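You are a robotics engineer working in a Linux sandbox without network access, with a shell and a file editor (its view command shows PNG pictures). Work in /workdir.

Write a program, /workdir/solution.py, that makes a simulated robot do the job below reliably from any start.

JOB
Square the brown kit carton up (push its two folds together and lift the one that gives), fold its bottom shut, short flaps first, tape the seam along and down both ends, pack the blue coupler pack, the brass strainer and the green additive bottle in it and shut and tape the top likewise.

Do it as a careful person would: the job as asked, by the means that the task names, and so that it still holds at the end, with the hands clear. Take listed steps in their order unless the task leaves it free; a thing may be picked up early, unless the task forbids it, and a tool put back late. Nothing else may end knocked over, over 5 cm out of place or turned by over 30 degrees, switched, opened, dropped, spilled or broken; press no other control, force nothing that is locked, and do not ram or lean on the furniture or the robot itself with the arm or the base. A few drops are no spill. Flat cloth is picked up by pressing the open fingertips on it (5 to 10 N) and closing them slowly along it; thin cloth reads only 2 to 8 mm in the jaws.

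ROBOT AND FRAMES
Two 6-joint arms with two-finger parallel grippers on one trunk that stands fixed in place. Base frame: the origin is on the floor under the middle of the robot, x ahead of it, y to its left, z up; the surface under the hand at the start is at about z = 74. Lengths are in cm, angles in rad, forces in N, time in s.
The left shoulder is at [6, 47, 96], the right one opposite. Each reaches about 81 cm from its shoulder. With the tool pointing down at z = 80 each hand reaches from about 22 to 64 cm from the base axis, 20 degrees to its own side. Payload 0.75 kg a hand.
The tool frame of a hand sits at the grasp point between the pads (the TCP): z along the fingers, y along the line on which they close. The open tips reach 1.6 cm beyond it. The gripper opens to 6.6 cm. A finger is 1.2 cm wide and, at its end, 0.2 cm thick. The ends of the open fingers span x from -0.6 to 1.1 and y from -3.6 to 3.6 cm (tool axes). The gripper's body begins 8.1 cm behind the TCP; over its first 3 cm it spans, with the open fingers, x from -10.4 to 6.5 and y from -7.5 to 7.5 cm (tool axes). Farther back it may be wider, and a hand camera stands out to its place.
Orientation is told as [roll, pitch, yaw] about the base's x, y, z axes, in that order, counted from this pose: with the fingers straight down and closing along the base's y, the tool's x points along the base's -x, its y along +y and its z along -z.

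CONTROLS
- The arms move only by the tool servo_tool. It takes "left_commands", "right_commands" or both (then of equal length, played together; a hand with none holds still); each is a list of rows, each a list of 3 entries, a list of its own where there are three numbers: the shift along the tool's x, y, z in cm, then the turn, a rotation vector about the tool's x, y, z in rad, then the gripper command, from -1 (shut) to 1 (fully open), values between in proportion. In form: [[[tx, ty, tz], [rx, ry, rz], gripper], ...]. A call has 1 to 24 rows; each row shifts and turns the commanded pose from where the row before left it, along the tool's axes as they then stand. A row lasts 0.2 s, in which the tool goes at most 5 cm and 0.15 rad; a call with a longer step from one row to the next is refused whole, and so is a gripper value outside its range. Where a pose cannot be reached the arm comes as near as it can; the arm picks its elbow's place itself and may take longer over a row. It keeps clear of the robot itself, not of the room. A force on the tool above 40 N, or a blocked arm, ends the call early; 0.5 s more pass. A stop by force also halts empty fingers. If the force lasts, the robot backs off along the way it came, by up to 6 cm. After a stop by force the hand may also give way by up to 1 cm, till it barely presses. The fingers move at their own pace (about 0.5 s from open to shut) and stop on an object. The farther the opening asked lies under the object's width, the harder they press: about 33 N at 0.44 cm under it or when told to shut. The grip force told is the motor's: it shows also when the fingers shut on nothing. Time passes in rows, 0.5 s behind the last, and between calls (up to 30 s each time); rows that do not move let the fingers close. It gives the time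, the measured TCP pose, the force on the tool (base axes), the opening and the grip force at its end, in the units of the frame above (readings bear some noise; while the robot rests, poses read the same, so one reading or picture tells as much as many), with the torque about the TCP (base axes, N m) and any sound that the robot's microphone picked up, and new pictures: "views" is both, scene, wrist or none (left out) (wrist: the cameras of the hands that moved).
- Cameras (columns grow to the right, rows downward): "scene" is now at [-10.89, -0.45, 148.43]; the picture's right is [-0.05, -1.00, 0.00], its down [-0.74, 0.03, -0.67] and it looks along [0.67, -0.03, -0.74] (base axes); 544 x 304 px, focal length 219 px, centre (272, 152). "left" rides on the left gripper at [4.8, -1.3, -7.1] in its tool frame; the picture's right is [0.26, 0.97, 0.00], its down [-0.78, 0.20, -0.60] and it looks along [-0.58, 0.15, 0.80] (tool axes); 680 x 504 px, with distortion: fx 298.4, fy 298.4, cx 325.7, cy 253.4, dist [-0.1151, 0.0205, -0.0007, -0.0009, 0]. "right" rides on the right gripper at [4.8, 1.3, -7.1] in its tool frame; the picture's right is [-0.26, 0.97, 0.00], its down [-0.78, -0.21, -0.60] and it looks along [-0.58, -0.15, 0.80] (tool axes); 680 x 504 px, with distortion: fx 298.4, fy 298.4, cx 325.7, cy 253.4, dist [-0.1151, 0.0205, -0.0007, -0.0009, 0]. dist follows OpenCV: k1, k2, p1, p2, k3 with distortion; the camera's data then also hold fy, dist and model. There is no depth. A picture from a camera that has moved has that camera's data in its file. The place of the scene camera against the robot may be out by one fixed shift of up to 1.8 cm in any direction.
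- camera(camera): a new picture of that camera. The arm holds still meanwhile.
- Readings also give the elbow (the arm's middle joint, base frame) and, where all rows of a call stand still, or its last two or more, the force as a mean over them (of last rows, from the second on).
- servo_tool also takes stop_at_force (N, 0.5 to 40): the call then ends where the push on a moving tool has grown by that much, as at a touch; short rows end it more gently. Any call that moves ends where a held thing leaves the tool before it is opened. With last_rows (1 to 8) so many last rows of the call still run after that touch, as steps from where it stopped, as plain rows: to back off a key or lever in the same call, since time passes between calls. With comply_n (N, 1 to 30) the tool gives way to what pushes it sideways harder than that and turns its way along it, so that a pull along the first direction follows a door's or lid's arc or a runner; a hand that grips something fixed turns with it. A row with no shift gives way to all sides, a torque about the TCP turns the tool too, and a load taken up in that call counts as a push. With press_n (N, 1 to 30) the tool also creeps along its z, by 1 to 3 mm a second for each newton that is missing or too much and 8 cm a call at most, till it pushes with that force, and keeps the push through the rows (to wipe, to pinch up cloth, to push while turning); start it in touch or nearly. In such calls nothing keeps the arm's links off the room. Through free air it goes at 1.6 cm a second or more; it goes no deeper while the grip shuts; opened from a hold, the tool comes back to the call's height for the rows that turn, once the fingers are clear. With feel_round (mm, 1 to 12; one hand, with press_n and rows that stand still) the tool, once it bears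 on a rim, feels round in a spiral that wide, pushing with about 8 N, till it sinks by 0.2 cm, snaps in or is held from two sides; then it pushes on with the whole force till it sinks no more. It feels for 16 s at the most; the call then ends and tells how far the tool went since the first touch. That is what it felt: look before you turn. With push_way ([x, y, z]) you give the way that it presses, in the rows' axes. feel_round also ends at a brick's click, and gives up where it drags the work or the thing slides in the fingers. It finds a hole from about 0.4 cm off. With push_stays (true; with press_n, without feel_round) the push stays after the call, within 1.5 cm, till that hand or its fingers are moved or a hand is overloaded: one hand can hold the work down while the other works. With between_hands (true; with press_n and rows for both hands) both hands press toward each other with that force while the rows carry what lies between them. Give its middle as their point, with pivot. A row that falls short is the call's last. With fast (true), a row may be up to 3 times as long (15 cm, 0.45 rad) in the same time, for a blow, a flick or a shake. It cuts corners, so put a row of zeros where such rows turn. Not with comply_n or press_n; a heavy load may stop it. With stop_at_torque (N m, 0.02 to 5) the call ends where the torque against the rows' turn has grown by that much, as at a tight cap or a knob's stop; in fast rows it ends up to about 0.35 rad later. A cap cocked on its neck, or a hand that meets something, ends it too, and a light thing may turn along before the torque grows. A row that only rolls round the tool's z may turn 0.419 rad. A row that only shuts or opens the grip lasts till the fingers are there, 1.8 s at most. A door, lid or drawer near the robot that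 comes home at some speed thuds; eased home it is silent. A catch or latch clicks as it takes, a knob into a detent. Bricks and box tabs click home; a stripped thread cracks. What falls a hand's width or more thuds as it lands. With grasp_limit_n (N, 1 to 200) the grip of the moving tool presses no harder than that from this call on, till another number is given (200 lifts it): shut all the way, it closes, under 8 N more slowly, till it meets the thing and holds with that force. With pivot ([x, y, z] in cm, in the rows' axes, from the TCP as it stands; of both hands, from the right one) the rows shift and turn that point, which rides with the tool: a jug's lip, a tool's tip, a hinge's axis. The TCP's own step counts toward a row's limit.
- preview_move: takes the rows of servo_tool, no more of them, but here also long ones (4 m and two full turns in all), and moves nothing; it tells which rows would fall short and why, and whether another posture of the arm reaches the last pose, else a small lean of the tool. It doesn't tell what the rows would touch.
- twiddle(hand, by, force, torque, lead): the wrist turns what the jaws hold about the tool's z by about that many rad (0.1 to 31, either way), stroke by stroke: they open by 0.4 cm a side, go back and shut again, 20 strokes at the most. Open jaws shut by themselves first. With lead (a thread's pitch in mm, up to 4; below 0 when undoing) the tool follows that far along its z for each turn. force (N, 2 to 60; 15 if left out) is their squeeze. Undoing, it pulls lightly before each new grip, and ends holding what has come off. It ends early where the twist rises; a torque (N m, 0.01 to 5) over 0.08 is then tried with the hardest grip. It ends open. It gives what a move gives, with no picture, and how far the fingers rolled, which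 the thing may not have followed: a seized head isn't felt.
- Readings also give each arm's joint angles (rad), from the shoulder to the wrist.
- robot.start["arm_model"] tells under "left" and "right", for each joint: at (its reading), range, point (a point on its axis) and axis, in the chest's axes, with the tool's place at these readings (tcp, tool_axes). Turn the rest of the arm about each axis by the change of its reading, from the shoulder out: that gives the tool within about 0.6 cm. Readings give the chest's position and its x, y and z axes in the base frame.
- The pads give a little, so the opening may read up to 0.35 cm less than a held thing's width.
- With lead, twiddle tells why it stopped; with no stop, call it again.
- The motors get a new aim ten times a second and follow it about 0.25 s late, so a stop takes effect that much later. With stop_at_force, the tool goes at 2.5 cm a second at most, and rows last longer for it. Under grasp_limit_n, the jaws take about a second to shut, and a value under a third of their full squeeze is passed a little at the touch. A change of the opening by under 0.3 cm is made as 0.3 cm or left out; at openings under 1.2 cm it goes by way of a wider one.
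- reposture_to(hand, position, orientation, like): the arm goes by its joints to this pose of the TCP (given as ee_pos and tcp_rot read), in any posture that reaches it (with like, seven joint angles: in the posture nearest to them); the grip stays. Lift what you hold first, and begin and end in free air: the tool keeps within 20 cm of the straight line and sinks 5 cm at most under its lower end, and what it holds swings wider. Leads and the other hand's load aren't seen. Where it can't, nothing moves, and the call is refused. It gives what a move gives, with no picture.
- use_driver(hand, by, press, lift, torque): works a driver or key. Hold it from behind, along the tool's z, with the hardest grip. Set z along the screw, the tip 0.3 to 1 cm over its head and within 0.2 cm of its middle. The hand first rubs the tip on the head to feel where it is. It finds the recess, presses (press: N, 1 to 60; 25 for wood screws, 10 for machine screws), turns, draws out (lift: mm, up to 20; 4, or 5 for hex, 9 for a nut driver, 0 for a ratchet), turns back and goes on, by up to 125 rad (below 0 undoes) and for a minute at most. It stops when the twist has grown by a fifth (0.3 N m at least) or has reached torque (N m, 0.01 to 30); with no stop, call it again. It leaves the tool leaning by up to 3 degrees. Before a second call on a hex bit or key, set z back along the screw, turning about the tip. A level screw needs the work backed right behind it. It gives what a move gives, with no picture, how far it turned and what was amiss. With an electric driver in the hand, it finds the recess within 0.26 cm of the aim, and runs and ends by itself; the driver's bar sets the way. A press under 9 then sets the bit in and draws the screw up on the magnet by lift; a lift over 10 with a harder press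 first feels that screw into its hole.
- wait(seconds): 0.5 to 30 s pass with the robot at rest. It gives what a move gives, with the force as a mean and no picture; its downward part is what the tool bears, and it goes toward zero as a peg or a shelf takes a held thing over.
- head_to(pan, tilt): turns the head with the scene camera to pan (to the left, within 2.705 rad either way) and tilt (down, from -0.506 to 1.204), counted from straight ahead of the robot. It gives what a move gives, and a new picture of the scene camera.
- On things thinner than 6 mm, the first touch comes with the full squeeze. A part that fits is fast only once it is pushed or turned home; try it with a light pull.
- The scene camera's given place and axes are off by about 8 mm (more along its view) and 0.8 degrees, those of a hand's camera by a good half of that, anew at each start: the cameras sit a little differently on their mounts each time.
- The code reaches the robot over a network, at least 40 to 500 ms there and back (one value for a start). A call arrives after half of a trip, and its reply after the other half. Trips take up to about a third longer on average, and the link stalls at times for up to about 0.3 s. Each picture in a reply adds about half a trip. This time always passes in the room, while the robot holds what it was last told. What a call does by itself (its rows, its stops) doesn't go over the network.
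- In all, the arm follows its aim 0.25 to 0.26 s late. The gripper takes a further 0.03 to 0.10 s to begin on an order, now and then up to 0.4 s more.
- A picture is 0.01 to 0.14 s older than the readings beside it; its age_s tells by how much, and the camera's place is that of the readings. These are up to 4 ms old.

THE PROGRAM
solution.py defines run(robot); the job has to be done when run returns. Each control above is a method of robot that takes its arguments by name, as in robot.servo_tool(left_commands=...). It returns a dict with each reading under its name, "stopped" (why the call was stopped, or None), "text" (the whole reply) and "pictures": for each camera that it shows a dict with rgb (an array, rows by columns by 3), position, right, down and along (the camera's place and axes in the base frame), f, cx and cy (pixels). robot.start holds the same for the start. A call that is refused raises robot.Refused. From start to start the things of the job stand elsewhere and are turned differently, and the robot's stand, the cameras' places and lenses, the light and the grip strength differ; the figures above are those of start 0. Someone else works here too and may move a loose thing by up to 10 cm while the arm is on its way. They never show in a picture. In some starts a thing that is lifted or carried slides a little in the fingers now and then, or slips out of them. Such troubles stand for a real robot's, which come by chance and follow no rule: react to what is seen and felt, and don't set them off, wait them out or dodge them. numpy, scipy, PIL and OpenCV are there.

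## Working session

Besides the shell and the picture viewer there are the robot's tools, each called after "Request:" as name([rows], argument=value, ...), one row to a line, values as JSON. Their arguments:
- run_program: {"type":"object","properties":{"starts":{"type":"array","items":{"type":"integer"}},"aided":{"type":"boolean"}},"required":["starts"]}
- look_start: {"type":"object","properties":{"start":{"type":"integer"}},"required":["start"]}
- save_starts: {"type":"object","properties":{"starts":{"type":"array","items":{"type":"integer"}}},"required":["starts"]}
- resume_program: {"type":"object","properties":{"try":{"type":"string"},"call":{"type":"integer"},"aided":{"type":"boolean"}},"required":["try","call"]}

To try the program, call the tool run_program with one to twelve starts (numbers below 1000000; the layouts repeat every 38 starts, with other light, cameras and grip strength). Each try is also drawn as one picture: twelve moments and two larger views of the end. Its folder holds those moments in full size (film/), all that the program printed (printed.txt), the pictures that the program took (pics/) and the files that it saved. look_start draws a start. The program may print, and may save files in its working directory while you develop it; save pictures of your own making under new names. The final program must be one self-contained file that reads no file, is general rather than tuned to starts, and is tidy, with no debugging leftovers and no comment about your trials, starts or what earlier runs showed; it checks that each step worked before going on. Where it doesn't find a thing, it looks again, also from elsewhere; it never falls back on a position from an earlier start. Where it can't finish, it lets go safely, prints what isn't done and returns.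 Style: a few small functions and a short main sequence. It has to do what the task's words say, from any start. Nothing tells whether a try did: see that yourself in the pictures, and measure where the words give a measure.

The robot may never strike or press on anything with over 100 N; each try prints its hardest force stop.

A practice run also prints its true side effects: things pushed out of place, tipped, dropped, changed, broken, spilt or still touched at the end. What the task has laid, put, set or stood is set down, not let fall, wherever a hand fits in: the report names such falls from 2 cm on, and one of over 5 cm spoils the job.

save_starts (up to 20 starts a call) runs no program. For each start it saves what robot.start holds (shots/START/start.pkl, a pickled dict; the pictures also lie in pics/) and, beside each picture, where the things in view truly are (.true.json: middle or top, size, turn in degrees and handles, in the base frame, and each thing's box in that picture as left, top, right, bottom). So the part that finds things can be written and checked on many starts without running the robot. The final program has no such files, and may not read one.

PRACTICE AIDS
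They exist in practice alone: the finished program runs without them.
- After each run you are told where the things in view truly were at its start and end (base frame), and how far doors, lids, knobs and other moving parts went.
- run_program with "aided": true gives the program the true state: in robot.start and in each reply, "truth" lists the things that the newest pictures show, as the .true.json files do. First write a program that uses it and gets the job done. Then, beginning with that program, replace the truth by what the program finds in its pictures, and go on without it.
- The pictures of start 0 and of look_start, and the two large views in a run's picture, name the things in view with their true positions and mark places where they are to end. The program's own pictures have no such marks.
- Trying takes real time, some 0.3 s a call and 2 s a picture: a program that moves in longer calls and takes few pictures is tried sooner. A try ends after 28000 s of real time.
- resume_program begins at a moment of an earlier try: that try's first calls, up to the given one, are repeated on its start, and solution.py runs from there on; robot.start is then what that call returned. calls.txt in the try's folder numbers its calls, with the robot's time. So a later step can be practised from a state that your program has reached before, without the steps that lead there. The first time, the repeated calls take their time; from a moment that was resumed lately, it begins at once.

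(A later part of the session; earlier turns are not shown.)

```bash
cd /workdir && cat dev/kin.py dev/mot.py
```

```text
import itertools
import numpy as np
from numpy.linalg import inv
from scipy.ndimage import map_coordinates
import cv2
from scipy.spatial.transform import Rotation

TABLE = 74.0
SIDE = {'left': 1.0, 'right': -1.0}
X, Y, Z = np.eye(3)
DOWN = np.diag([-1.0, 1.0, -1.0])
UPPER, BEND, FORE, HAND = 30.585, 0.196, 30.0, 19.97
LOW = np.array([-3.05, -1.81, 0.035, -3.05, -1.83, -3.05])
HIGH = np.array([3.05, 1.22, 3.10, 3.05, 2.19, 3.05])


def turn(axis, angle):
    """Rotation matrix about a unit axis."""
    return cv2.Rodrigues(np.asarray(axis, float) * float(angle))[0]


def rotvec(R):
    return Rotation.from_matrix(R).as_rotvec()


def unit(v):
    return np.asarray(v, float) / np.linalg.norm(v)


def wrap(a, period=2 * np.pi):
    return (a + period / 2) % period - period / 2


def frame(p, R=np.eye(3)):
    T = np.eye(4)
    T[:3, :3], T[:3, 3] = R, p
    return T


def chain(hand, q):
    """The joints' points and axes, and the tool frame, at the joint angles q."""
    s = -SIDE[hand]
    shoulder = np.array([6.0, -47.0 * s, 96.0])
    A = turn(Z, s * q[0])
    B = A @ turn(Y, q[1] + q[2])
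    C = B @ turn(Z, s * q[3]) @ turn(Y, q[4])
    elbow = shoulder + A @ turn(Y, q[1] + BEND)[:, 2] * UPPER
    wrist = elbow + B[:, 2] * FORE
    return (np.array([shoulder, shoulder, elbow, wrist, wrist, wrist]),
            np.array([s * Z, A[:, 1], A[:, 1], s * B[:, 2], C[:, 1], s * C[:, 2]]),
            frame(wrist + C[:, 2] * HAND, C @ turn(Z, s * q[5])))


def forward(hand, q):
    return chain(hand, q)[2]


def torques(hand, q, loads):
    """Joint torques (N m) of forces (base axes) that act at points of the tool frame."""
    points, axes, T = chain(hand, q)
    return sum((np.cross(T[:3] @ np.r_[at, 1] - points, force) * axes).sum(1) for at, force in loads) / 100


def own_weight(hand, q):
    points, axes, _ = chain(hand, q)
    elbow, wrist = (points[2:4] - points[0]) @ np.cross(axes[1], Z)
    links = [0, 0.0916 * elbow + 0.0368 * wrist, 0.0368 * (wrist - elbow), 0, 0, 0]
    return torques(hand, q, [([-1.5, 0, -11], -7.84 * Z)]) + links


def postures(hand, T):
    """The two elbow-up joint vectors that give the tool frame T; none if it is too far."""
    s = -SIDE[hand]
    w = T[:3, 3] - HAND * T[:3, 2] - [6.0, -47.0 * s, 96.0]
    d = np.linalg.norm(w)
    if not 12 < d < UPPER + FORE - 0.1:
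        return []
    yaw = np.arctan2(w[1], w[0])
    upper = np.arccos(w[2] / d) - np.arccos((UPPER ** 2 + d * d - FORE ** 2) / (2 * UPPER * d))
    fore = np.arccos(w[2] / d) + np.arccos((FORE ** 2 + d * d - UPPER ** 2) / (2 * FORE * d))
    M = (turn(Z, yaw) @ turn(Y, fore)).T @ T[:3, :3]
    a, b = np.arctan2(M[1, 2], M[0, 2]), np.arccos(np.clip(M[2, 2], -1, 1))
    c = np.arctan2(M[2, 1], -M[2, 0])
    arm = [s * yaw, upper - BEND, fore - upper + BEND]
    return [np.array(arm + [s * a, b, s * c]),
            np.array(arm + [wrap(s * a + np.pi), -b, wrap(s * c + np.pi)])]


def inverse(hand, T, near):
    options = postures(hand, T)
    return min(options, key=lambda q: np.abs(q - near).sum()) if options else None


def tool(p, along, closing):
    """Tool frame at p with the fingers along one direction, closing nearest to another."""
    z = unit(along)
    y = unit(np.asarray(closing, float) - z * np.dot(closing, z))
    return frame(p, np.column_stack([np.cross(y, z), y, z]))


def blend(A, B, t):
    return frame(A[:3, 3] + t * (B[:3, 3] - A[:3, 3]), A[:3, :3] @ turn(rotvec(A[:3, :3].T @ B[:3, :3]), t))


# ---------------------------------------------------------------- motion

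FRICTION = np.array([0.003, 0.017, 0.009, 0.003, 0.0055, 0.004])
SAG = np.array([0, 0.0033, 0.0018, 0.013, 0.011, 0])
GIVE = np.array([0.007, 0.004, 0.004, 0.0113, 0.008, 0.09])
TIP = np.array([0.3, 0, 1.6])


class Stuck(Exception):
    """A step of the job can't be done."""


class Rig:
    """The robot, with its calibration and with moves to true poses in the base frame."""

    def __init__(self, robot):
        self.robot, self.reply = robot, robot.start
        self.cal = {'scene': np.zeros(6), 'left': np.zeros(13), 'right': np.zeros(13)}
        self.aim = {h: self.read_pose(h) for h in SIDE}
        self.goal = {h: self.joints(h) for h in SIDE}
        self.lead = {h: np.zeros(6) for h in SIDE}
        self.grip = {h: 1.0 for h in SIDE}
        self.push = {h: np.zeros(3) for h in SIDE}
        self.point = {h: TIP for h in SIDE}
        self.load = {h: [] for h in SIDE}

    def anchor(self, *hands):
        """Command the present poses outright, so that the commanded poses are known."""
        for hand in hands:
            self.relax(hand)
            q = self.goal[hand] - SAG * own_weight(hand, self.goal[hand])
            T = self.aim[hand] = forward(hand, q)
            try:
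                self.reply = self.robot.reposture_to(hand=hand, position=T[:3, 3].tolist(), like=np.insert(q, 2, 0).tolist(),
                                                     orientation=Rotation.from_matrix(T[:3, :3] @ DOWN).as_euler('xyz').tolist())
            except self.robot.Refused:
                print('anchor refused')
                self.aim[hand] = self.read_pose(hand)

    def read_pose(self, hand):
        return frame(self.reply[hand + '_ee_pos'], Rotation.from_euler('xyz', self.reply[hand + '_tcp_rot']).as_matrix() @ DOWN)

    def joints(self, hand):
        return np.delete(self.reply[hand + '_joint angles'], 2)

    def pose(self, hand):
        return true_pose(hand, self.joints(hand), self.cal[hand])

    def target(self, hand):
        return true_pose(hand, self.goal[hand], self.cal[hand])

    def views(self):
        return [View(n, p, self.joints(n) if n in SIDE else None).correct(self.cal) for n, p in self.reply['pictures'].items()]

    def look(self, name):
        picture = self.robot.camera(camera=name)['pictures'][name]
        return View(name, picture, self.joints(name) if name in SIDE else None).correct(self.cal)

    def solve(self, hand, T, near):
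        q = inverse(hand, T, near)
        if q is None:
            raise Stuck('the %s hand cannot reach %s' % (hand, T[:3, 3].round(1)))
        return np.clip(q - joint_error(hand, q, self.cal[hand]), LOW, HIGH)

    def track(self, hand, q, stop):
        """Joint vectors on the way to a stop: straight to a frame, or by the joints to a joint vector."""
        if stop.ndim == 1:
            return np.linspace(q, stop, 13)
        start, path = true_pose(hand, q, self.cal[hand]), [q]
        for t in np.linspace(0, 1, 13)[1:]:
            path.append(self.solve(hand, blend(start, stop, t), path[-1]))

    def plan(self, stops, speed):
        """One joint vector a row for each hand; the hands pass their stops together."""
        paths = {h: [self.goal[h]] for h in stops}
        for k in range(max(map(len, stops.values()))):
            for h, s in stops.items():
                paths[h].extend(self.track(h, paths[h][-1], s[min(k, len(s) - 1)])[1:])
        cost = 1e-6
        for h, path in paths.items():
            T = np.array([forward(h, q) for q in path])
            D = inv(T[:-1]) @ T[1:]
            cost = np.maximum.reduce([cost + np.zeros(len(D)), np.linalg.norm(D[:, :3, 3], axis=1) / (0.2 * speed),
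                                      np.linalg.norm(rotvec(D[:, :3, :3]), axis=1) / min(0.11, 0.012 * speed),
                                      np.abs(np.diff(path, axis=0)).max(1) / 0.15])
        clock = np.r_[0, np.cumsum(cost)]
        ticks = np.linspace(0, clock[-1], int(np.ceil(clock[-1])) + 1)[1:]
        return {h: np.column_stack([np.interp(ticks, clock, j) for j in np.transpose(p)]) for h, p in paths.items()}

    def rows(self, hand, path, pushes):
        """Servo rows along a joint path, led by what friction, weight and the wanted push hold back."""
        rows = []
        for q, self.push[hand] in zip(path, pushes):
            step = q - self.goal[hand]
            most = np.minimum(10 * np.abs(step), 1.3 * FRICTION)
            self.lead[hand] = self.lead[hand] + np.clip(np.sign(step) * FRICTION - self.lead[hand], -most, most)
            strain = GIVE * torques(hand, q, [(self.point[hand], self.push[hand])] + self.load[hand]) - SAG * own_weight(hand, q)
            D = inv(self.aim[hand]) @ forward(hand, np.clip(q + self.lead[hand] + strain, LOW, HIGH))
            shift, spin = D[:3, 3], rotvec(D[:3, :3])
            shift, spin = shift / max(1, np.linalg.norm(shift) / 4.95), spin / max(1, np.linalg.norm(spin) / 0.149)
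            self.goal[hand], self.aim[hand] = q, self.aim[hand] @ nudge(np.r_[shift, spin])
            rows.append([shift.tolist(), spin.tolist(), float(self.grip[hand])])
        return rows

    def move(self, left=None, right=None, speed=18.0, views='none', rest=0, push=None, **options):
        """Move one or both hands through their stops. False if the robot stopped on the way."""
        stops = {h: s if isinstance(s, list) else [s] for h, s in (('left', left), ('right', right)) if s is not None}
        paths = {h: np.vstack([p] + [p[-1]] * rest) for h, p in self.plan(stops, speed).items()}
        count = len(next(iter(paths.values())))
        share = np.minimum(np.arange(1, count + 1) / (count - rest), 1)[:, None]
        pushes = {h: self.push[h] * (1 - share) + (push or self.push).get(h, self.push[h]) * share for h in stops}
        for k in range(0, count, 24):
            commands = {h + '_commands': self.rows(h, p[k:k + 24], pushes[h][k:k + 24]) for h, p in paths.items()}
            self.reply = self.robot.servo_tool(views=views if k + 24 >= count else 'none', **commands, **options)
            if self.reply['stopped'] or any('out of reach' in key for key in self.reply):
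                self.anchor(*stops)
                return False
        return True

    def posture(self, hand, way):
        """The joint vector at the first frame from which the whole way is followed best."""
        def cost(q):
            path = [q]
            for T in way[1:]:
                path.extend(self.track(hand, path[-1], T))
            pinched = np.maximum(0.12 - np.minimum(path - LOW, HIGH - path), 0).max()
            return 200 * pinched + np.abs(q - self.goal[hand]).sum() + np.abs(q[3:]).sum() / 2
        options = [self.solve(hand, way[0], q) for q in postures(hand, way[0]) or [self.goal[hand]]]
        return min(options, key=cost)

    def trim(self, *hands, within=0.15, views='none'):
        """Work off what friction and load have left of the last move."""
        for _ in range(3):
            off = [h for h in hands if np.linalg.norm((self.pose(h) - self.target(h))[:3, 3]) > within]
            if not off:
                break
            for h in off:
                error = self.goal[h] - self.joints(h)
                pull = np.where(error * self.lead[h] < 0, np.sign(error) * FRICTION * 0.8, self.lead[h] + error)
                self.lead[h] = np.where(np.abs(error) > 0.0015, pull, self.lead[h])
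            self.move(rest=1, **{h: self.goal[h] for h in off})

    def relax(self, *hands):
        """Stop pressing: aim at where the hands are."""
        for h in hands:
            self.goal[h], self.lead[h], self.push[h] = self.joints(h), np.zeros(6), np.zeros(3)

    def jaws(self, views='none', **openings):
        """Set the openings in cm and wait for the fingers."""
        self.grip.update({h: w / 3.3 - 1 for h, w in openings.items()})
        self.move(rest=3, views=views, **{h: self.goal[h] for h in openings})


def tips(p, along, camera):
    """Tool frame with the fingertips at p, pointing along one direction, the camera toward another."""
    return tool(p, along, np.cross(along, camera)) @ frame(-TIP)


def eased(hand, T, reach=58.5):
    """The tool frame leant about its fingertips toward the shoulder till the arm reaches it."""
    shoulder, tip = np.array([6.0, 47.0 * SIDE[hand], 96.0]), carry(T, TIP)
    for _ in range(60):
        if np.linalg.norm(carry(T, -HAND * Z) - shoulder) < reach:
            break
        T = frame(tip, turn(unit(np.cross(T[:3, 2], tip - shoulder)), 0.02)) @ frame(-tip) @ T
    return T


def gaze(hand, eye, target, roll):
    """Tool frame that puts the hand's camera at eye, with the target seen just clear of the fingers."""
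    camera = np.array([4.8, -1.3 * SIDE[hand], -7.1])
    line = tool(camera, [-0.2, 0.05 * SIDE[hand], 1], Y)
    return tool(eye, np.subtract(target, eye), Y) @ frame(0, turn(Z, roll)) @ inv(line)
```

```bash
cd /workdir && cat dev/vis.py dev/cal.py
```

```text
# ---------------------------------------------------------------- pictures

def carry(T, points):
    return np.asarray(points, float) @ T[:3, :3].T + T[:3, 3]


def nudge(x):
    """Frame from a shift and a rotation vector."""
    return frame(x[:3], turn(x[3:6], 1))


def joint_error(hand, q, cal):
    """True less read joint angles: fixed offsets, and a shoulder that bends under the arm."""
    return cal[6:12] + cal[12] * own_weight(hand, q) * np.eye(6)[1]


def true_pose(hand, q, cal):
    return forward(hand, q + joint_error(hand, q, cal))


class View:
    """One picture, its lens, and the colour maps that the searches run on."""

    def __init__(self, name, picture, q):
        self.name, self.q, self.rgb = name, q, picture['rgb']
        self.stated = frame(picture['position'], np.array([picture[k] for k in ('right', 'down', 'along')]).T)
        self.pose = self.stated
        self.mount = None if q is None else inv(forward(name, q)) @ self.stated
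        self.focal = np.array([picture['f'], picture.get('fy', picture['f'])])
        self.centre = np.array([picture['cx'], picture['cy']]) - 0.5
        self.dist = np.array(picture.get('dist', np.zeros(5)), float)
        smooth = cv2.GaussianBlur(self.rgb.astype(np.float32), (0, 0), 0.8)
        flat = smooth[::4, ::4].reshape(-1, 3)
        white = np.median(flat[flat.min(1) >= np.percentile(flat.min(1), 92)], axis=0)
        if np.ptp(white) > 0.25 * white.max():
            white = np.full(3, white.max())
        self.colour = smooth / white
        r, g, b = self.colour.transpose(2, 0, 1)
        self.bright = self.colour.max(2)
        self.brown = (r - b) / (r + b + 0.15)

    def correct(self, cal):
        """Take the camera's pose from a calibration."""
        c = cal[self.name]
        self.pose = self.stated @ nudge(c) if self.q is None else true_pose(self.name, self.q, c) @ self.mount @ nudge(c)
        return self

    def pixels(self, points):
        d = (np.asarray(points, float) - self.pose[:3, 3]) @ self.pose[:3, :3]
        xy = d[..., :2] / np.maximum(d[..., 2:], 0.1)
        r = np.minimum((xy ** 2).sum(-1, keepdims=True), 4.0)
        k1, k2, p1, p2, _ = self.dist
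        skew = np.array([p2, p1])
        return (xy * (1 + k1 * r + k2 * r * r + 2 * (xy @ skew)[..., None]) + r * skew) * self.focal + self.centre

    def rays(self, pixels):
        xy = (np.asarray(pixels, float).reshape(-1, 1, 2) - self.centre) / self.focal
        xy = cv2.undistortPointsIter(xy, np.eye(3), self.dist, None, None, (cv2.TERM_CRITERIA_COUNT, 20, 0))[:, 0]
        return np.column_stack([xy, np.ones(len(xy))]) @ self.pose[:3, :3].T

    def on_level(self, pixels, z):
        rays = self.rays(pixels)
        return self.pose[:3, 3] + rays * ((z - self.pose[2, 3]) / np.minimum(rays[:, 2:], -1e-3))


def sample(image, pixels):
    return map_coordinates(image, [pixels[..., 1], pixels[..., 0]], order=1, cval=np.nan)


def first_hit(eye, points, frames, halves):
    """Share of the way from the eye to each point at which the first box is met."""
    back = inv(frames)
    start = (back[:, :3, :3] @ eye + back[:, :3, 3])[:, None]
    way = (points - eye) @ back[:, :3, :3].transpose(0, 2, 1) + 1e-9
    a, b = (-halves[:, None] - start) / way, (halves[:, None] - start) / way
    enter, leave = np.minimum(a, b).max(2), np.maximum(a, b).min(2)
    return np.where((enter < leave) & (enter > 0), enter, np.inf).min(0)


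def outline(view, frames, halves, step=1.0):
    """Points on the silhouette of a set of boxes: box index, place in the box, pixel, outward normal."""
    eye, found = view.pose[:3, 3], []
    for i, (T, h) in enumerate(zip(frames, halves)):
        c = carry(inv(T), eye)
        for a, s, t in itertools.product(range(3), (-1, 1), (-1, 1)):
            corner, along = np.roll([0, s, t], a), np.eye(3)[a]
            if h[a] > 0.6 and np.count_nonzero(corner * c > h) == 1:
                p = corner * h + np.linspace(0.4 - h[a], h[a] - 0.4, int(2 * h[a] / step) + 1)[:, None] * along
                out = unit(np.cross(along, p[0] - c))
                out = T[:3, :3] @ out * np.sign(out @ corner)
                found.append((np.full(len(p), i), p, carry(T, p), np.tile(out, (len(p), 1))))
    index, local, world, out = (np.concatenate(v) for v in zip(*found))
    out *= np.linalg.norm(world - eye, axis=1, keepdims=True) / view.focal[0]
    free = (world - eye) @ view.pose[:3, 2] > 2
    for gap in (0.3, 2.0, 5.0):
        free &= np.isinf(first_hit(eye, world + gap * out, frames, halves))
    pixel = view.pixels(world[free])
    tangent = view.pixels(world[free] + 0.01 * np.cross(out[free], world[free] - eye)) - pixel
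    normal = tangent[:, ::-1] * [-1, 1] / np.linalg.norm(tangent, axis=1, keepdims=True)
    return index[free], local[free], pixel, normal


def brown_edges(view, pixel, normal, reach):
    """Where brown ends along each normal, and which of these edges are clear."""
    steps = np.arange(-reach - 3, reach + 3.1)
    line = pixel[:, None] + steps[:, None] * normal[:, None]
    brown, bright = sample(view.brown, line), sample(view.bright, line)
    blue = sample(view.colour[..., 2], line)
    drop = np.nan_to_num(brown[:, :-4] - brown[:, 4:])
    clear = (drop > 0.055) & (brown[:, :-4] > 0.09) & (brown[:, 4:] < 0.11) & (bright[:, 4:] > 0.42)
    score = np.nan_to_num(blue[:, 3:-1] - blue[:, 1:-3])
    best = np.clip((score * clear * (1 - 0.5 * np.abs(steps[2:-2]) / (reach + 1))).argmax(1), 1, score.shape[1] - 2)
    rows = np.arange(len(pixel))
    a, b, c = (score[rows, best + k] for k in (-1, 0, 1))
    offset = steps[best + 2] + np.clip(0.5 * (a - c) / np.minimum(a - 2 * b + c, -1e-6), -0.5, 0.5)
    return pixel + offset[:, None] * normal, clear[rows, best] & (b > 0.03) & (b >= np.maximum(a, c))


def match(view, model, reach, edges=brown_edges):
    index, local, pixel, normal = outline(view, *model)
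    seen, good = edges(view, pixel, normal, reach)
    return index[good], local[good], seen[good], normal[good]


def misfit(view, frames, matches):
    index, local, seen, normal = matches
    world = np.einsum('nij,nj->ni', frames[index, :3, :3], local) + frames[index, :3, 3]
    return ((view.pixels(world) - seen) * normal).sum(1)


def settle(residual, x, prior, spread, noise, rounds=3):
    """Robust Gauss-Newton steps on pixel residuals, with a Gaussian prior."""
    x = np.array(x, float)
    for _ in range(rounds):
        r = residual(x)
        J = np.column_stack([(residual(x + d * 1e-3) - r) * 1e3 for d in np.diag(spread)])
        w = 0.15 / (noise ** 2 + r ** 2)
        x -= spread * np.linalg.solve(J.T @ (J * w[:, None]) + np.eye(len(x)), J.T @ (w * r) + (x - prior) / spread)
    return x


# ---------------------------------------------------------------- the carton's shape

LENGTH, WIDTH, DEPTH, BOARD, FLAP = 22.0, 15.0, 10.0, 0.36, 7.6
LYING = np.column_stack([X, -Z, Y])


def carton(T, angle=np.pi / 2, bottom=np.zeros(4), top=np.zeros(4)):
    """The twelve boards of the carton. Its frame has x along the seam and z from bottom to top;
    the walls are counted -x, -y, +x, +y, and a flap's angle grows as it is folded in."""
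    slant = WIDTH / 2 * np.array([np.cos(angle), -np.sin(angle), 0])
    corners = [s * LENGTH / 2 * X + t * slant for s, t in ((-1, -1), (-1, 1), (1, 1), (1, -1), (-1, -1))]
    frames, halves = [], []
    for i, (a, b) in enumerate(zip(corners, corners[1:])):
        half, height = np.linalg.norm(b - a) / 2, DEPTH / 2 + BOARD * (0.5 + i % 2)
        R = turn(Z, np.arctan2(b[1] - a[1], b[0] - a[0]))
        wall = T @ frame((a + b) / 2 - R[:, 1] * BOARD / 2, R)
        frames.append(wall)
        halves.append([half, BOARD / 2, height])
        for end, fold in ((-1, bottom[i]), (1, top[i])):
            frames.append(wall @ frame(end * height * Z, turn(X, -end * fold)) @ frame(end * FLAP / 2 * Z))
            halves.append([half - SLOT[i % 2], BOARD / 2, FLAP / 2])
    return np.array(frames), np.array(halves)

SLOT = (0.35, 0.35)


def lying(x, y, yaw, angle):
    """Frame of the carton on its long wall; x, y is the middle of that wall."""
    return frame([x, y, TABLE + BOARD], turn(Z, yaw)) @ frame(WIDTH / 2 * np.array([np.cos(angle), 0, np.sin(angle)]), LYING)


# ---------------------------------------------------------------- calibration

FLAT = 0.035
ARM_SPREAD = np.r_[[0.4] * 3, [0.008] * 3, 0.02, 0.015, 0.015, 0.05, 0.03, 0.04, 0.001]
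SURVEY = {'left': [((25, 13, 113), 0.7), ((49, 20, 105), 1.8), ((37, 38, 100), -0.7), ((49, 40, 113), -0.7), ((34, 18, 113), -1.4)],
          'right': [((49, -42, 104), -1.9), ((26, -21, 106), -0.5), ((25, -27, 105), 1.2), ((33, -50, 102), 2.1), ((51, -43, 104), 0.9)]}


def plan_view(view, image, z, cell=0.5):
    """A picture's map laid flat at a height, with the base x and y of its cells."""
    x, y = np.meshgrid(np.arange(10, 85, cell), np.arange(-85, 65, cell), indexing='ij')
    return sample(image, view.pixels(np.dstack([x, y, np.full_like(x, z)]))), x, y


def find_flat(view):
    """Rough x, y and yaw of the flat carton, or None."""
    brown, x, y = plan_view(view, np.where(view.brown > 0.09, 1.0, -1.0) * (view.bright > 0.4), TABLE + 0.8)
    brown, best = np.nan_to_num(brown), (0.45, None)
    grid = np.dstack(np.meshgrid(*[np.arange(-28, 28.1, 0.5)] * 2, indexing='ij'))
    for yaw in np.radians(np.arange(-150, -29, 2)):
        beyond = (np.abs(grid @ turn(Z, yaw)[:2, :2]) - [18.5, 13.1]).max(2)
        kernel = (beyond < 0) - 0.5 * ((beyond > 0) & (beyond < 2))
        score = cv2.filter2D(brown, -1, kernel / np.abs(kernel).sum(), borderType=cv2.BORDER_CONSTANT)
        k = score.argmax()
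        if score.flat[k] > best[0]:
            best = score.flat[k], np.array([x.flat[k] - 7.5 * np.cos(yaw), y.flat[k] - 7.5 * np.sin(yaw), yaw])
    return best[1]


def adjust(views, place):
    """Fit joint offsets, camera mounts and the flat carton's place to its outline in all views."""
    def unpack(x):
        return {'scene': x[3:9], 'left': x[9:22], 'right': x[22:35]}, carton(lying(*x[:3], FLAT), FLAT)

    def residual(x):
        cal, (frames, _) = unpack(x)
        return np.concatenate([misfit(v.correct(cal), frames, m) for v, m in zip(views, matches)])

    x = prior = np.r_[place, np.zeros(32)]
    spread = np.r_[3, 3, 0.1, [1.5] * 3, [0.015] * 3, ARM_SPREAD, ARM_SPREAD]
    for reach in (60, 45, 30, 18, 10, 6, 4):
        cal, model = unpack(x)
        matches = [match(v.correct(cal), model, reach if v.name in SIDE else reach // 4 + 2) for v in views]
        x = settle(residual, x, prior, spread, reach / 7, rounds=2)
    return unpack(x)[0], x[:3], np.count_nonzero(np.abs(residual(x)) < 1.5) / len(views)


def calibrate(rig):
    """Look at the flat carton from several postures to learn the arms' true poses; gives its place."""
    rig.anchor(*SIDE)
    rig.reply = rig.robot.head_to(pan=-0.1, tilt=0.88)
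    place = find_flat(rig.views()[0])
    for _ in range(3):
        middle = [42, -15, TABLE] if place is None else lying(*place, FLAT)[:3, 3]
        middle, views = np.clip(middle, [31, -34, 0], [54, -2, 99]), []
        for k in range(5):
            rig.move(views='wrist', rest=1, speed=22, **{h: postures(h, gaze(h, SURVEY[h][k][0], middle, SURVEY[h][k][1]))[0] for h in SIDE})
            views += rig.views()
        views.append(rig.look('scene'))
        before, place = place, find_flat(views[-1])
        if before is not None and place is not None and np.abs(place - before).max() < 1.2:
            cal, fitted, support = adjust(views, place)
            print('support', support)
            if support > 45:
                rig.cal = cal
                return fitted
    raise Stuck('the flat carton was not found')
```

```bash
cd /workdir && for f in dbg dry off see calls guncalls e8 e7 e10 e11 e14 e16 e17; do echo "#### $f"; cat dev/$f.py; done; ls runs
```

```text
#### dbg
import pickle
np.set_printoptions(suppress=True,linewidth=200,precision=2)
class Spy:
    def __init__(s,robot):
        s.r=robot; s.start=robot.start; s.Refused=robot.Refused; s.log=[dict(name='start',r=robot.start)]; s.truth={}; s.rig=None; s.n=0
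        s.note(robot.start)
    def note(s,r):
        for t in r.get('truth',[]): s.truth[t['name'].replace('brown kit carton ','')]=dict(t,n=s.n)
    def __getattr__(s,name):
        def f(**kw):
            r=getattr(s.r,name)(**kw); s.n+=1; s.note(r)
            import copy
            st=None if s.rig is None else copy.deepcopy({k:v for k,v in vars(s.rig).items() if k not in('robot','reply')})
            s.log.append(dict(name=name,kw=kw,r=r,rig=st,n=s.n))
            if r.get('stopped'): print('  STOPPED',s.n,r['stopped'])
            for k,v in r.items():
                if not any(w in k for w in ['ee_pos','tcp_rot','force','torque','grip_width','joint','elbow','chest','head','truth','pictures','text','stopped','taken','stops so far']) and k!='t': print('  MSG',s.n,k,v)
            return r
        return f
    def box(s,dx=(.5,0,0)):
        t=max((s.truth[k] for k in('left wall','back wall') if k in s.truth),key=lambda t:t['n']+.5*('back' in t['name']))
        back='back' in t['name']; a=np.radians(180-t['now'] if back else t['now']); z=-unit(t['axis']); d=np.subtract(t['pivot'],t['centre']); d=unit(d-z*(d@z))
        sl=7.5*np.array([np.cos(a),-np.sin(a),0]); piv=sl+(11 if back else -11)*X; dl=unit(piv-carton(np.eye(4),a)[0][3 if back else 0][:3,3])
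        R=np.column_stack([d,np.cross(z,d),z])@np.column_stack([dl,np.cross(Z,dl),Z]).T
        return frame(t['pivot']-R@piv+dx,R)
    def save(s): pickle.dump(s.log,open('log.pkl','wb'))
    def state(s,tag=''):
        o=[]
        for k,t in s.truth.items():
            if t['n']!=s.n: continue
            if 'now' in t and (abs(t['now'])<1 or k=='back wall'): continue
            if 'now' in t: o.append(''.join(w[:2] if i==0 else w[0] for i,w in enumerate(k.split()[:2]))+'=%d'%t['now'])
            elif k=='brown kit carton' or (k=='red tape gun' and t['tilt']+abs(t['yaw']-5)>0): o.append('%s%s y%d t%d'%(k[-3:],t['centre'],t['yaw'],t['tilt']))
        r=s.rig.reply
        print(s.n,tag,' '.join(sorted(o)),*['|%s %s e%s F%s w%.2f'%(h[0],s.rig.pose(h)[:3,3].round(1),(s.rig.pose(h)-s.rig.target(h))[:3,3].round(1),np.round(r[h+'_wrist_force']),r[h+'_grip_width']) for h in SIDE])
def run(robot):
    spy=Spy(robot); rig=Rig(spy); spy.rig=rig
    if RESUME:
        import base64; spy.n,st=pickle.loads(base64.b64decode(RESUME)); vars(rig).update(st); spy.note(robot.start)
    try: main(rig,spy)
    except Exception:
        import traceback; print(traceback.format_exc()[-1500:])
    finally: spy.save()
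#### dry
# usage: dry.py RUN CALL : runs solution.py on a kinematic fake robot from that moment
exec(open('/workdir/dev/off.py').read())
import runpy,copy
L=load(sys.argv[1]); n=int(sys.argv[2]); e=[e for e in L if e.get('n',0)==n][0]
pics={}
for f in L:
    if f.get('n',0)<=n: pics.update(f['r'].get('pictures',{}))
class Fake:
    class Refused(Exception): pass
    def __init__(s):
        s.start=s.r=dict(e['r']); s.q={h:qq(s.r,h) for h in SIDE}; s.aim=copy.deepcopy(e['rig']['aim']); s.cal=e['rig']['cal']; s.n=n
    def out(s,names):
        for h in SIDE:
            T=forward(h,s.q[h]); s.r[h+'_joint angles']=list(np.insert(s.q[h],2,0)); s.r[h+'_ee_pos']=list(T[:3,3]); s.r[h+'_tcp_rot']=list(Rotation.from_matrix(T[:3,:3]@DOWN).as_euler('xyz'))
        s.n+=1
        return dict(s.r,stopped=None,pictures={k:pics[k] for k in names if k in pics})
    def servo_tool(s,views='none',**k):
        for h in SIDE:
            w=set()
            for r in k.get(h+'_commands',[]):
                s.aim[h]=s.aim[h]@nudge(np.r_[r[0],r[1]]); q=inverse(h,s.aim[h],s.q[h])
                if q is None: w.add('far'); continue
                s.q[h]=q+SAG*own_weight(h,q); s.r[h+'_grip_width']=(r[2]+1)*3.3
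                T=true_pose(h,s.q[h],s.cal[h]); P=carry(T,[[a,b,-8.1] for a,b in((-10.4,2),(-10.4,-2),(6.5,3),(6.5,-3),(2,7.5),(2,-7.5),(-2,7.5),(-2,-7.5))])
                if P[:,2].min()<74.5: w.add('table')
                if ((P[:,0]<20)&(P[:,2]<85)).any(): w.add('plate')
                if ((q<LOW+.02)|(q>HIGH-.02)).any(): w.add('limit%s'%np.flatnonzero((q<LOW+.02)|(q>HIGH-.02)))
            if w: print('  WARN',s.n+1,h,w)
        return s.out({'none':[],'wrist':[h for h in SIDE if h+'_commands' in k],'scene':['scene'],'both':['scene']+[h for h in SIDE if h+'_commands' in k]}[views])
    def camera(s,camera): return s.out([camera])
    def head_to(s,**k): return s.out(['scene'])
    def wait(s,**k): return s.out([])
os.chdir('/workdir/tmp'); g=runpy.run_path('/workdir/solution.py')
if len(sys.argv)<4: g['Spy'].state=lambda *a:None
g['run'](Fake()); print('dry ok')
#### off
# offline helpers
import os; os.environ["OPENBLAS_NUM_THREADS"]="1"
import pickle,json,sys,time,glob
for _f in open('/workdir/dev/BASE').read().split(): exec(open(f'/workdir/dev/{_f}.py').read())
np.set_printoptions(suppress=True,linewidth=200,precision=2)
def load(run):
    d=glob.glob(f'/workdir/runs/{int(run):03d}_*')[0]; return pickle.load(open(d+'/log.pkl','rb'))
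def qq(r,h): return np.delete(np.array(r[h+'_joint angles']),2)
def allviews(L):
    out=[]; last=None
    for i,e in enumerate(L):
        r=e['r']
        if 'left_joint angles' in r: last=r
        for n,p in r.get('pictures',{}).items():
            v=View(n,p,qq(last,n) if n in SIDE else None); v.i=i; v.n=e.get('n',i); v.truth={t['name'].replace('brown kit carton ',''):t for t in r.get('truth',[])}; v.reply=last; out.append(v)
    return out
def dots(im,P,col,r=1):
    for p in P:
        if np.isfinite(p).all() and abs(p).max()<3000: cv2.circle(im,(int(round(p[0]*16)),int(round(p[1]*16))),r*16,col,-1,cv2.LINE_AA,4)
def wire(im,v,frames,halves,col=(0,255,255)):
    for T,h in zip(frames,halves):
        for a,s,t in itertools.product(range(3),(-1,1),(-1,1)):
            p=np.roll([0,s,t],a)*h+np.linspace(-h[a],h[a],8)[:,None]*np.eye(3)[a]
            w=carry(T,p)
            if ((w-v.pose[:3,3])@v.pose[:3,2]>2).all(): cv2.polylines(im,[(v.pixels(w)*16).astype(np.int32)],False,col,1,cv2.LINE_AA,4)
def sheet(ims,cols,sc=1,out='/workdir/tmp/a.png'):
    H=max(i.shape[0] for i in ims);W=max(i.shape[1] for i in ims)
    ims=[np.pad(i,((0,H-i.shape[0]),(0,W-i.shape[1]),(0,0))) for i in ims]
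    while len(ims)%cols: ims.append(ims[0]*0)
    cv2.imwrite(out,cv2.resize(np.vstack([np.hstack(ims[i:i+cols]) for i in range(0,len(ims),cols)]),None,fx=sc,fy=sc,interpolation=cv2.INTER_AREA))
def bgr(v): return v.rgb[:,:,::-1].copy()
grav=own_weight
#### see
# usage: see.py run cols scale call:cam ...   (cam l/r/s; call alone = all cams); scene cropped+enlarged
exec(open('/workdir/dev/off.py').read())
L=load(sys.argv[1]); ims=[]
for a in sys.argv[4:]:
    n,_,c=a.partition(':')
    for e in L:
        if 'n' in e and (n=='' or e['n']==int(n)):
            for k,p in e['r'].get('pictures',{}).items():
                if c and k[0] not in c: continue
                im=p['rgb'][:,:,::-1].copy()
                if k=='scene':
                    v=View(k,p,None); u=v.pixels([42,float(os.environ.get('CY',-12)),86]); w=p['f']*float(os.environ.get('W',1.1))
                    im=cv2.resize(cv2.getRectSubPix(im,(int(w),int(w*504/680)),tuple(u)),(680,504),interpolation=cv2.INTER_CUBIC)
                elif p['down'][2]>0: im=im[::-1,::-1].copy()
                cv2.putText(im,f"{e.get('n')}{k[0]}",(3,24),0,.9,(0,255,255),2); ims.append(im)
sheet(ims,int(sys.argv[2]),float(sys.argv[3]))
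#### calls
exec(open('dev/off.py').read())
for run,a,b in [map(int,sys.argv[1:4])]:
  for e in load(run)[1:]:
    if not a<=e['n']<b: continue
    r=e['r']; t={t['name'].replace('brown kit carton ',''):t for t in r['truth']}
    o=[]
    for h in SIDE:
        q=qq(r,h); cal=e['rig']['cal'][h]; c=inverse(h,e['rig']['aim'][h],q); tip=lambda q:carry(true_pose(h,q,cal),TIP)
        o+=[h[0],tip(q),'e',(tip(q)-tip(e['rig']['goal'][h])).round(1),'c',(tip(c)-tip(q)).round(1),np.round(r[h+'_wrist_force']),(1000*(c-q)).astype(int)]
    print(e['n'],t['back wall']['pivot'],*o)
#### guncalls
exec(open('dev/off.py').read())
t=np.radians(40); H=tool([-4.6,-1.65,-.9],[np.sin(t),0,-np.cos(t)],-Y)
exec(open('dev/dbg.py').read())
class R: start=load(sys.argv[1])[0]['r']; Refused=0
spy=Spy(R)
for e in load(sys.argv[1])[1:]:
    r=e['r']; spy.n=e['n']; spy.note(r); T=spy.box(); U=frame(T[:3,3]+5.73*Z,turn(Z,wrap(np.arctan2(T[1,0],T[0,0])+.8,np.pi)-.8))
    if 'right_ee_pos' not in r or e['n']<int(sys.argv[2]): continue
    t={t['name']:t for t in r['truth']}.get('red tape gun')
    q=qq(r,'right'); cal=e['rig']['cal']['right']; G=lambda q:inv(U)@true_pose('right',q,cal)@inv(H)
    ro=lambda q:carry(G(q),[14.15,-5.05,0])
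    o=[e['n'],'goal',ro(e['rig']['goal']['right']).round(1),'read',ro(q).round(1),(1000*(inverse('right',e['rig']['aim']['right'],q)-q)).astype(int),np.round(U[:3,:3].T@r['right_wrist_force']),U[:3,:3].T@r['right_wrist_torque']]
    if t: o+=['inhand',*carry(inv(U@G(q)),np.array([t['centre'],t['handles'][0]])+[.5,0,0]).round(1)]
    print(*o,r.get('heard',''))
#### e8
def main(rig,spy):
    def FF():
        t=spy.truth['back wall']; a=np.array(t['axis']); yaw=np.arctan2(a[1],a[0])+np.pi/2
        R=turn(Z,yaw); p=np.array(t['pivot'])-26*R[:,0]; return frame([p[0]+.5,p[1],TABLE],R)
    def P(p,lean,s):
        a=np.radians(lean); return F@tool(p,[s*np.sin(a),0,-np.cos(a)],-X)@frame(-TIP)
    rig.grip.update(left=-1,right=-1)
    at=lambda h:carry(inv(F)@rig.pose(h),TIP)
    sq=lambda f,l,r:{'left':f*F[:3,0]-l*Z,'right':-f*F[:3,0]-r*Z}
    for ll,rl,up,f in [(36,36,.7,22),(36,36,.5,22),(36,36,.9,22),(36,36,.7,14),(36,28,.75,22),(30,32,.7,28),(42,42,.65,22)]:
        F=FF()
        rig.move(speed=10,left=[P([-11.7,0,2],ll,1),P([-11.7,0,1],ll,1)],right=[P([27.2,0,3],rl,-1),P([27.2,0,1],rl,-1)])
        rig.move(speed=2,left=P([-11.7,0,-.2],ll,1),right=P([27.2,0,-.2],rl,-1),rest=1); lz,rz=at('left')[2],at('right')[2]+up
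        rig.move(speed=2,right=P([27.2,0,rz],rl,-1)); rig.trim('right',within=.1)
        u=at('left')[0]+.2
        rig.move(speed=2,right=P([u+36.8,0,rz],rl,-1)); z0=lz,rz,at('left')[2],at('right')[2]
        rig.move(speed=.2,left=P([u,0,lz+.15],ll,1),right=P([u+36.8,0,rz],rl,-1),push=sq(f,3,0))
        o=[]
        for dz in (.5,1.1):
            rig.move(speed=1,left=P([u,0,lz+.15],ll,1),right=P([u+36.8,0,rz+dz],rl,-1),rest=1); o.append((round(180-spy.truth['back wall']['now'],1),spy.truth['back wall']['pivot'][2]))
        print(spy.n,ll,rl,up,f,np.array(z0),o,at('left'),at('right'),*np.round([F[:3,:3].T@rig.reply[h+'_wrist_force'] for h in SIDE]))
        if at('right')[0]-at('left')[0]<35: return
        rig.move(speed=1.5,left=P([u+1,0,lz+.2],ll,1),right=P([u+38.3,0,rz],rl,-1),push=sq(0,0,0))
        rig.move(speed=4,left=P([u,0,1],ll,1),right=P([u+39.5,0,1],rl,-1),rest=4)
#### e7
def main(rig,spy):
    def FF():
        t=spy.truth['brown kit carton']; return frame([t['centre'][0]+.5,t['centre'][1],TABLE],turn(Z,np.radians(t['yaw'])))
    spy.camera(camera='scene'); F=FF()
    def P(p,lean,s):
        a=np.radians(lean); return F@tool(p,[s*np.sin(a),0,-np.cos(a)],-X)@frame(-TIP)
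    sh=lambda th:np.interp(th,[50,110],[0,8])
    def R(th,s=0,o=0,d=None):
        a=np.radians(th); lam=np.interp(th,[10,40,90,130],[36,61,45,25])
        e=np.array([np.cos(a),0,np.sin(a)]); n=np.array([np.sin(a),0,-np.cos(a)])
        return P([11+(sh(th) if d is None else d),0,.3]+(15-s)*e+o*n,lam,-1)
    def Lf(th):
        z=np.interp(th,[45,70,105],[.5,1.5,4.2]); a=np.radians(th); return P([sh(th)-11.5+(z-.3)/np.tan(a),0,z],np.interp(th,[60,105],[38,63]),1)
    ths=(45,60,75,90)
    rig.move(left=[Lf(t) for t in ths],right=[R(t,.2) for t in ths],speed=5,rest=1,push={'left':0*Z,'right':-1*F[:3,0]}); spy.state(90)
    ths=(100,110)
    rig.move(left=[Lf(t) for t in ths],right=[R(t,.2) for t in ths],speed=5,rest=1,views='scene'); spy.state(110)
    rig.move(left=[P([-16,0,8],63,1),P([-24,0,16],45,1)]); spy.state('left off')
    rig.move(right=[R(t,.1) for t in (120,130,140)],speed=5,rest=3,views='scene',push={'right':0*Z}); spy.state(140)
    for th in (125,110,100):
        rig.move(right=R(th,-.2,d=8),speed=3,rest=1); spy.state(th)
    rig.move(right=[R(t,-.6,d=8) for t in (90,80,70)],speed=4,rest=1); spy.state(70)
    rig.move(right=[R(60,-4,2,d=8)],speed=4,rest=8,views='scene'); spy.state('rel')
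    rig.reply=spy.wait(seconds=20); spy.camera(camera='scene'); spy.state('wait')
#### e10
def clasp(T,h,gap,y,z):
    s=-SIDE[h]; return T@tips([s*(11.36+gap),y,z],[-s,0,0],-Z)
def main(rig,spy):
    T0=spy.box()
    rig.grip.update(left=1,right=1)
    y0=np.arctan2(T0[1,0],T0[0,0])
    def at(t,z): return frame(np.r_[T0[:2,3],TABLE+z],turn(Z,y0)@turn(X,-np.pi/2*(1+t)))
    way=[at(0,z) for z in (15,18,21,24)]+[at(t,17.5) for t in (.25,.5,.75)]+[at(1,15),at(1,13.3)]
    rig.move(**{h:rig.posture(h,[frame(6*Z)@clasp(T0,h,5,-1.3,0)]+[clasp(T,h,0,-1.3,0) for T in [T0]+way]) for h in SIDE})
    rig.move(speed=8,**{h:[clasp(T0,h,3,-1.3,0),clasp(T0,h,0,-1.3,0)] for h in SIDE})
    sq=lambda T,f:{h:SIDE[h]*f*T[:3,0] for h in SIDE}
    rig.move(speed=.3,push=sq(T0,9),**{h:clasp(T0,h,-.1,-1.3,0) for h in SIDE})
    for T in way:
        rig.move(speed=10,push=sq(T,9),**{h:clasp(T,h,-.1,-1.3,0) for h in SIDE}); spy.state('flip')
        if T[2,3]>88 and spy.box()[2,3]<83: print(rig.reply['text'][-500:]); return
#### e11
def clasp(T,h,gap,y,z,p=0):
    s=-SIDE[h]; return T@tips([s*(11.36+gap),y,z],[-s,0,np.tan(np.radians(p))],-Z)
def main(rig,spy):
    at=lambda z,yaw,x=40.86,y=-7.92:frame([x,y,TABLE+z],turn(Z,np.radians(yaw))@turn(X,-np.pi))
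    sq=lambda T,f:{h:SIDE[h]*f*T[:3,0] for h in SIDE}
    for T in [at(13.2,-60)]:
        rig.move(speed=8,push=sq(T,9),rest=1,**{h:clasp(T,h,-.1,-1.3,0) for h in SIDE}); spy.state()
    rig.move(speed=4,push=sq(T,0),views='scene',**{h:clasp(T,h,1.5,-1.3,0,15) for h in SIDE}); spy.state('rel'); T=spy.box()
    U=frame([T[0,3],T[1,3],TABLE+13.15+5.2],turn(Z,np.arctan2(T[1,0],T[0,0])))
    def fl(h,a,r):
        s=-SIDE[h]; lean=np.radians(np.interp(a,[0,90,145],[50,35,22])); a=np.radians(a)
        e=np.array([-s*np.sin(a),0,np.cos(a)]); n=np.array([s*np.cos(a),0,np.sin(a)])
        return U@tips(s*11.18*X+r*e+.6*n,[-s*np.sin(lean),0,-np.cos(lean)],Z)
    rig.grip.update(left=-.3,right=-.3)
    rig.move(**{h:[fl(h,-25,4),fl(h,-10,5)] for h in SIDE})
    rig.move(speed=6,views='scene',rest=1,**{h:[fl(h,a,4.5) for a in (15,40,65,90)] for h in SIDE}); spy.state(90)
    rig.move(speed=6,views='scene',rest=1,**{h:[fl(h,a,4.5) for a in (65,40,20)] for h in SIDE}); spy.state('rel')
    rig.move(speed=6,views='both',rest=1,**{h:[fl(h,a,r) for a,r in ((40,4.5),(65,4.5),(90,4.2),(115,3.7),(140,3.2))] for h in SIDE}); spy.state(140)
    rig.move(speed=6,views='both',rest=1,**{h:[fl(h,a,4.) for a in (115,90,65,40)] for h in SIDE}); spy.state('rel')
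#### e14
def stand(spy):
    T=spy.box(); return frame([T[0,3],T[1,3],TABLE],turn(Z,wrap(np.arctan2(T[1,0],T[0,0])+.8,np.pi)-.8))
def main(rig,spy):
    U=stand(spy); rim=18.35
    def P(U,h,x,z,lean):
        s=-SIDE[h]; return U@tips([s*x,0,rim+z],[-s*np.tan(np.radians(lean)),0,-1],-Y)
    rig.move(**{h:frame(7*Z)@rig.target(h)@frame(-2*Z) for h in SIDE})
    rig.grip.update(left=1,right=1)
    W=frame([37.5,-6,TABLE],turn(Z,np.radians(-25)))
    rig.move(**{h:rig.posture(h,[P(U,h,10,7,10),P(U,h,11,-2,0),P(W,h,11,-2,0)]) for h in SIDE})
    rig.move(speed=6,rest=1,push={h:-3*Z for h in SIDE},**{h:[P(U,h,10.3,0,3),P(U,h,11,-1.9,0)] for h in SIDE}); spy.state('down')
    rig.jaws(left=.9,right=.9); spy.state('pinch'); print([rig.reply[h+'_grasp_force'] for h in SIDE])
    rig.move(speed=8,rest=1,push={h:0*Z for h in SIDE},**{h:[P(blend(U,W,t),h,11,-.4,0) for t in (0,.25,.5,.75,1)]+[P(W,h,11,-1.9,0)] for h in SIDE}); spy.state('yaw')
    rig.jaws(left=6.6,right=6.6)
    rig.move(speed=8,rest=1,views='both',**{h:eased(h,P(W,h,10,2,0),60) for h in SIDE}); spy.state('up')
    U=stand(spy); print(U[:2]); U=U if np.abs(U-W)[:2,:2].max()<.2 else W
    def fl(h,a,up=0):
        s=SIDE[h]; a=np.radians(a); r=5.9 if s>0 else 4.5
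        e=np.array([0,-s*np.sin(a),np.cos(a)]); n=np.array([0,s*np.cos(a),np.sin(a)])
        return U@tips(s*7.68*Y+r*e+.3*n+(rim+.35+up)*Z+([-1.5,-1.7,0] if s>0 else [1,-.3,0]),[.45,-.78,-1] if s>0 else [.2,.9,-1],-Z)
    rig.grip.update(left=1,right=0)
    rig.move(**{h:eased(h,P(W,h,10,10,0)) for h in SIDE})
    rig.move(**{h:rig.posture(h,[fl(h,-15,5),fl(h,90)]) for h in SIDE})
    rig.move(speed=8,**{h:[fl(h,-15),fl(h,-3)] for h in SIDE})
    for a in ((10,20),(35,50),(70,80),(90,)):
        if not rig.move(speed=4,rest=1,views='scene',**{h:[fl(h,b) for b in a] for h in SIDE}): return
        spy.state(a)
    rig.move(right=fl('right',90,8),rest=2,views='scene'); spy.state('held')
#### e16
def stand(spy):
    T=spy.box(); return frame([T[0,3],T[1,3],TABLE],turn(Z,wrap(np.arctan2(T[1,0],T[0,0])+.8,np.pi)-.8))
t=np.radians(40); H=tool([-4.6,-1.65,-.9],[np.sin(t),0,-np.cos(t)],-Y)
def main(rig,spy):
    U=stand(spy); rim=18.35; top=18.9
    def fl(h,a,up=0):
        s=SIDE[h]; l=np.radians(np.interp(a,[0,90],[55,36 if s>0 else 54])); a=np.radians(a); r=5.9 if s>0 else 5.3
        e=np.array([0,-s*np.sin(a),np.cos(a)]); n=np.array([0,s*np.cos(a),np.sin(a)])
        return U@tips(s*7.68*Y+r*e+.5*n+(rim+.35+up)*Z-3.5*X,[0,-s*np.tan(l),-1],-Z)
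    def ps(a,f): a=np.radians(a); return {h:-f*U[:3,:3]@[0,SIDE[h]*np.cos(a),np.sin(a)] for h in SIDE}
    rig.move(**{h:eased(h,frame(8*Z)@rig.target(h)) for h in SIDE})
    rig.move(**{h:rig.posture(h,[fl(h,-15,5),fl(h,90)]) for h in SIDE})
    rig.move(speed=8,**{h:[fl(h,-15),fl(h,-3)] for h in SIDE})
    for a in ((10,20,35),(50,70,80,90)):
        if not rig.move(speed=4,push=ps(a[-1],4),**{h:[fl(h,b) for b in a] for h in SIDE}): return
    T=fl('left',90); p=carry(U,[-.2,1.78,rim+.5])
    sw=lambda az,roll:frame(p,turn(Z,az)@turn(U[:3,1],roll))@frame(-p)@T
    rig.move(speed=4,rest=1,left=[sw(0,.15),sw(.55,.15),sw(.55,0)]); spy.state('swing')
    rig.move(left=sw(.55,0),push={'left':-13*Z})
    rig.move(right=fl('right',90,8),push={'right':0*Z}); spy.state('held')
    G=frame([42.1,-50.1,76.9],turn(Z,np.radians(5)))
    rig.move(right=rig.posture('right',[frame(22*Z)@G@H,G@H]))
    rig.move(right=G@H,speed=8,rest=1)
    rig.jaws(right=0)
    rig.load['right']=[(carry(inv(H),[3.3,0,0]),4.2*Z)]; rig.point['right']=carry(inv(H),[14.15,-5.05,0])
    rig.move(right=frame([3,0,20])@G@H,speed=8); U=stand(spy)
    def gun(s,z,tilt):
        a=np.radians(tilt); return U@tool([s,0,top+z],-Y,[np.cos(a),0,np.sin(a)])@frame([-14.15,5.05,0])@H
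    rig.move(right=postures('right',gun(17,3,0))[0],speed=12)
    rig.move(right=gun(14.5,-5.5,-3),speed=6,rest=1)
    rig.move(right=gun(12.2,-5,-3),speed=3,rest=2,views='scene',push={'right':-3.5*U[:3,0]}); spy.state('press')
    for z in (-3.5,-2,-.3): rig.move(right=gun(12.2,z,-3),speed=3,rest=1)
    rig.move(right=[gun(12.1,.9,0),gun(11.2,1.3,2),gun(9.5,1.2,5)],speed=3,rest=1,push={'right':-2*U[:3,0]}); spy.state('over')
    for s in (7,4): rig.move(right=gun(s,1.,8),speed=3,rest=1,views='scene',push={'right':-2*U[:3,0]-2*Z})
    spy.state('along'); spy.camera(camera='left')
#### e17
def main(rig,spy):
    rig.grip.update(right=1); rig.push['right']=np.zeros(3)
    az=unit([30,39,0]); 
    c=lambda:np.array(spy.truth['back wall']['pivot'])
    rig.move(right=frame(10*Z)@rig.target('right'),left=frame(14*Z)@rig.target('left'))
    for l in (20,28,33,37,41,45,50,20,28,33,37,41,45):
        P=lambda p:tips(p,[*(np.tan(np.radians(l))*az[:2]),-1],-az)
        p=c()+[0,20,0]; p[2]=75.1
        rig.move(right=P(p+2*Z)); rig.move(right=P(p),speed=5); rig.move(right=P(p-.1*Z),speed=.3,push={'right':-10*Z}); o=[]
        for d in (2,0,2,0):
            a=c(); t0=rig.pose('right')[:3,3]
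            rig.move(right=P(p-.1*Z+d*Y),speed=3,rest=1); o.append((c()-a)[1]/(rig.pose('right')[:3,3]-t0)[1])
        print(l,np.round(o,1),end=' ')
        rig.move(right=P(p+2*Z),push={'right':0*Z})
002_start1
004_start10
005_start14
006_start19
007_start19
008_start19
009_start19
010_start19
011_start19
012_start19
013_start19
014_start19
015_start19
016_start19
017_start19
018_start19
019_start19
020_start19
021_start19
022_start19
023_start19
024_start19
025_start19
026_start19
027_start19
028_start19
029_start19
030_start19
031_start19
032_start19
033_start19
034_start19
035_start19
036_start19
037_start19
038_start19
039_start19
040_start19
041_start19
042_start19
```

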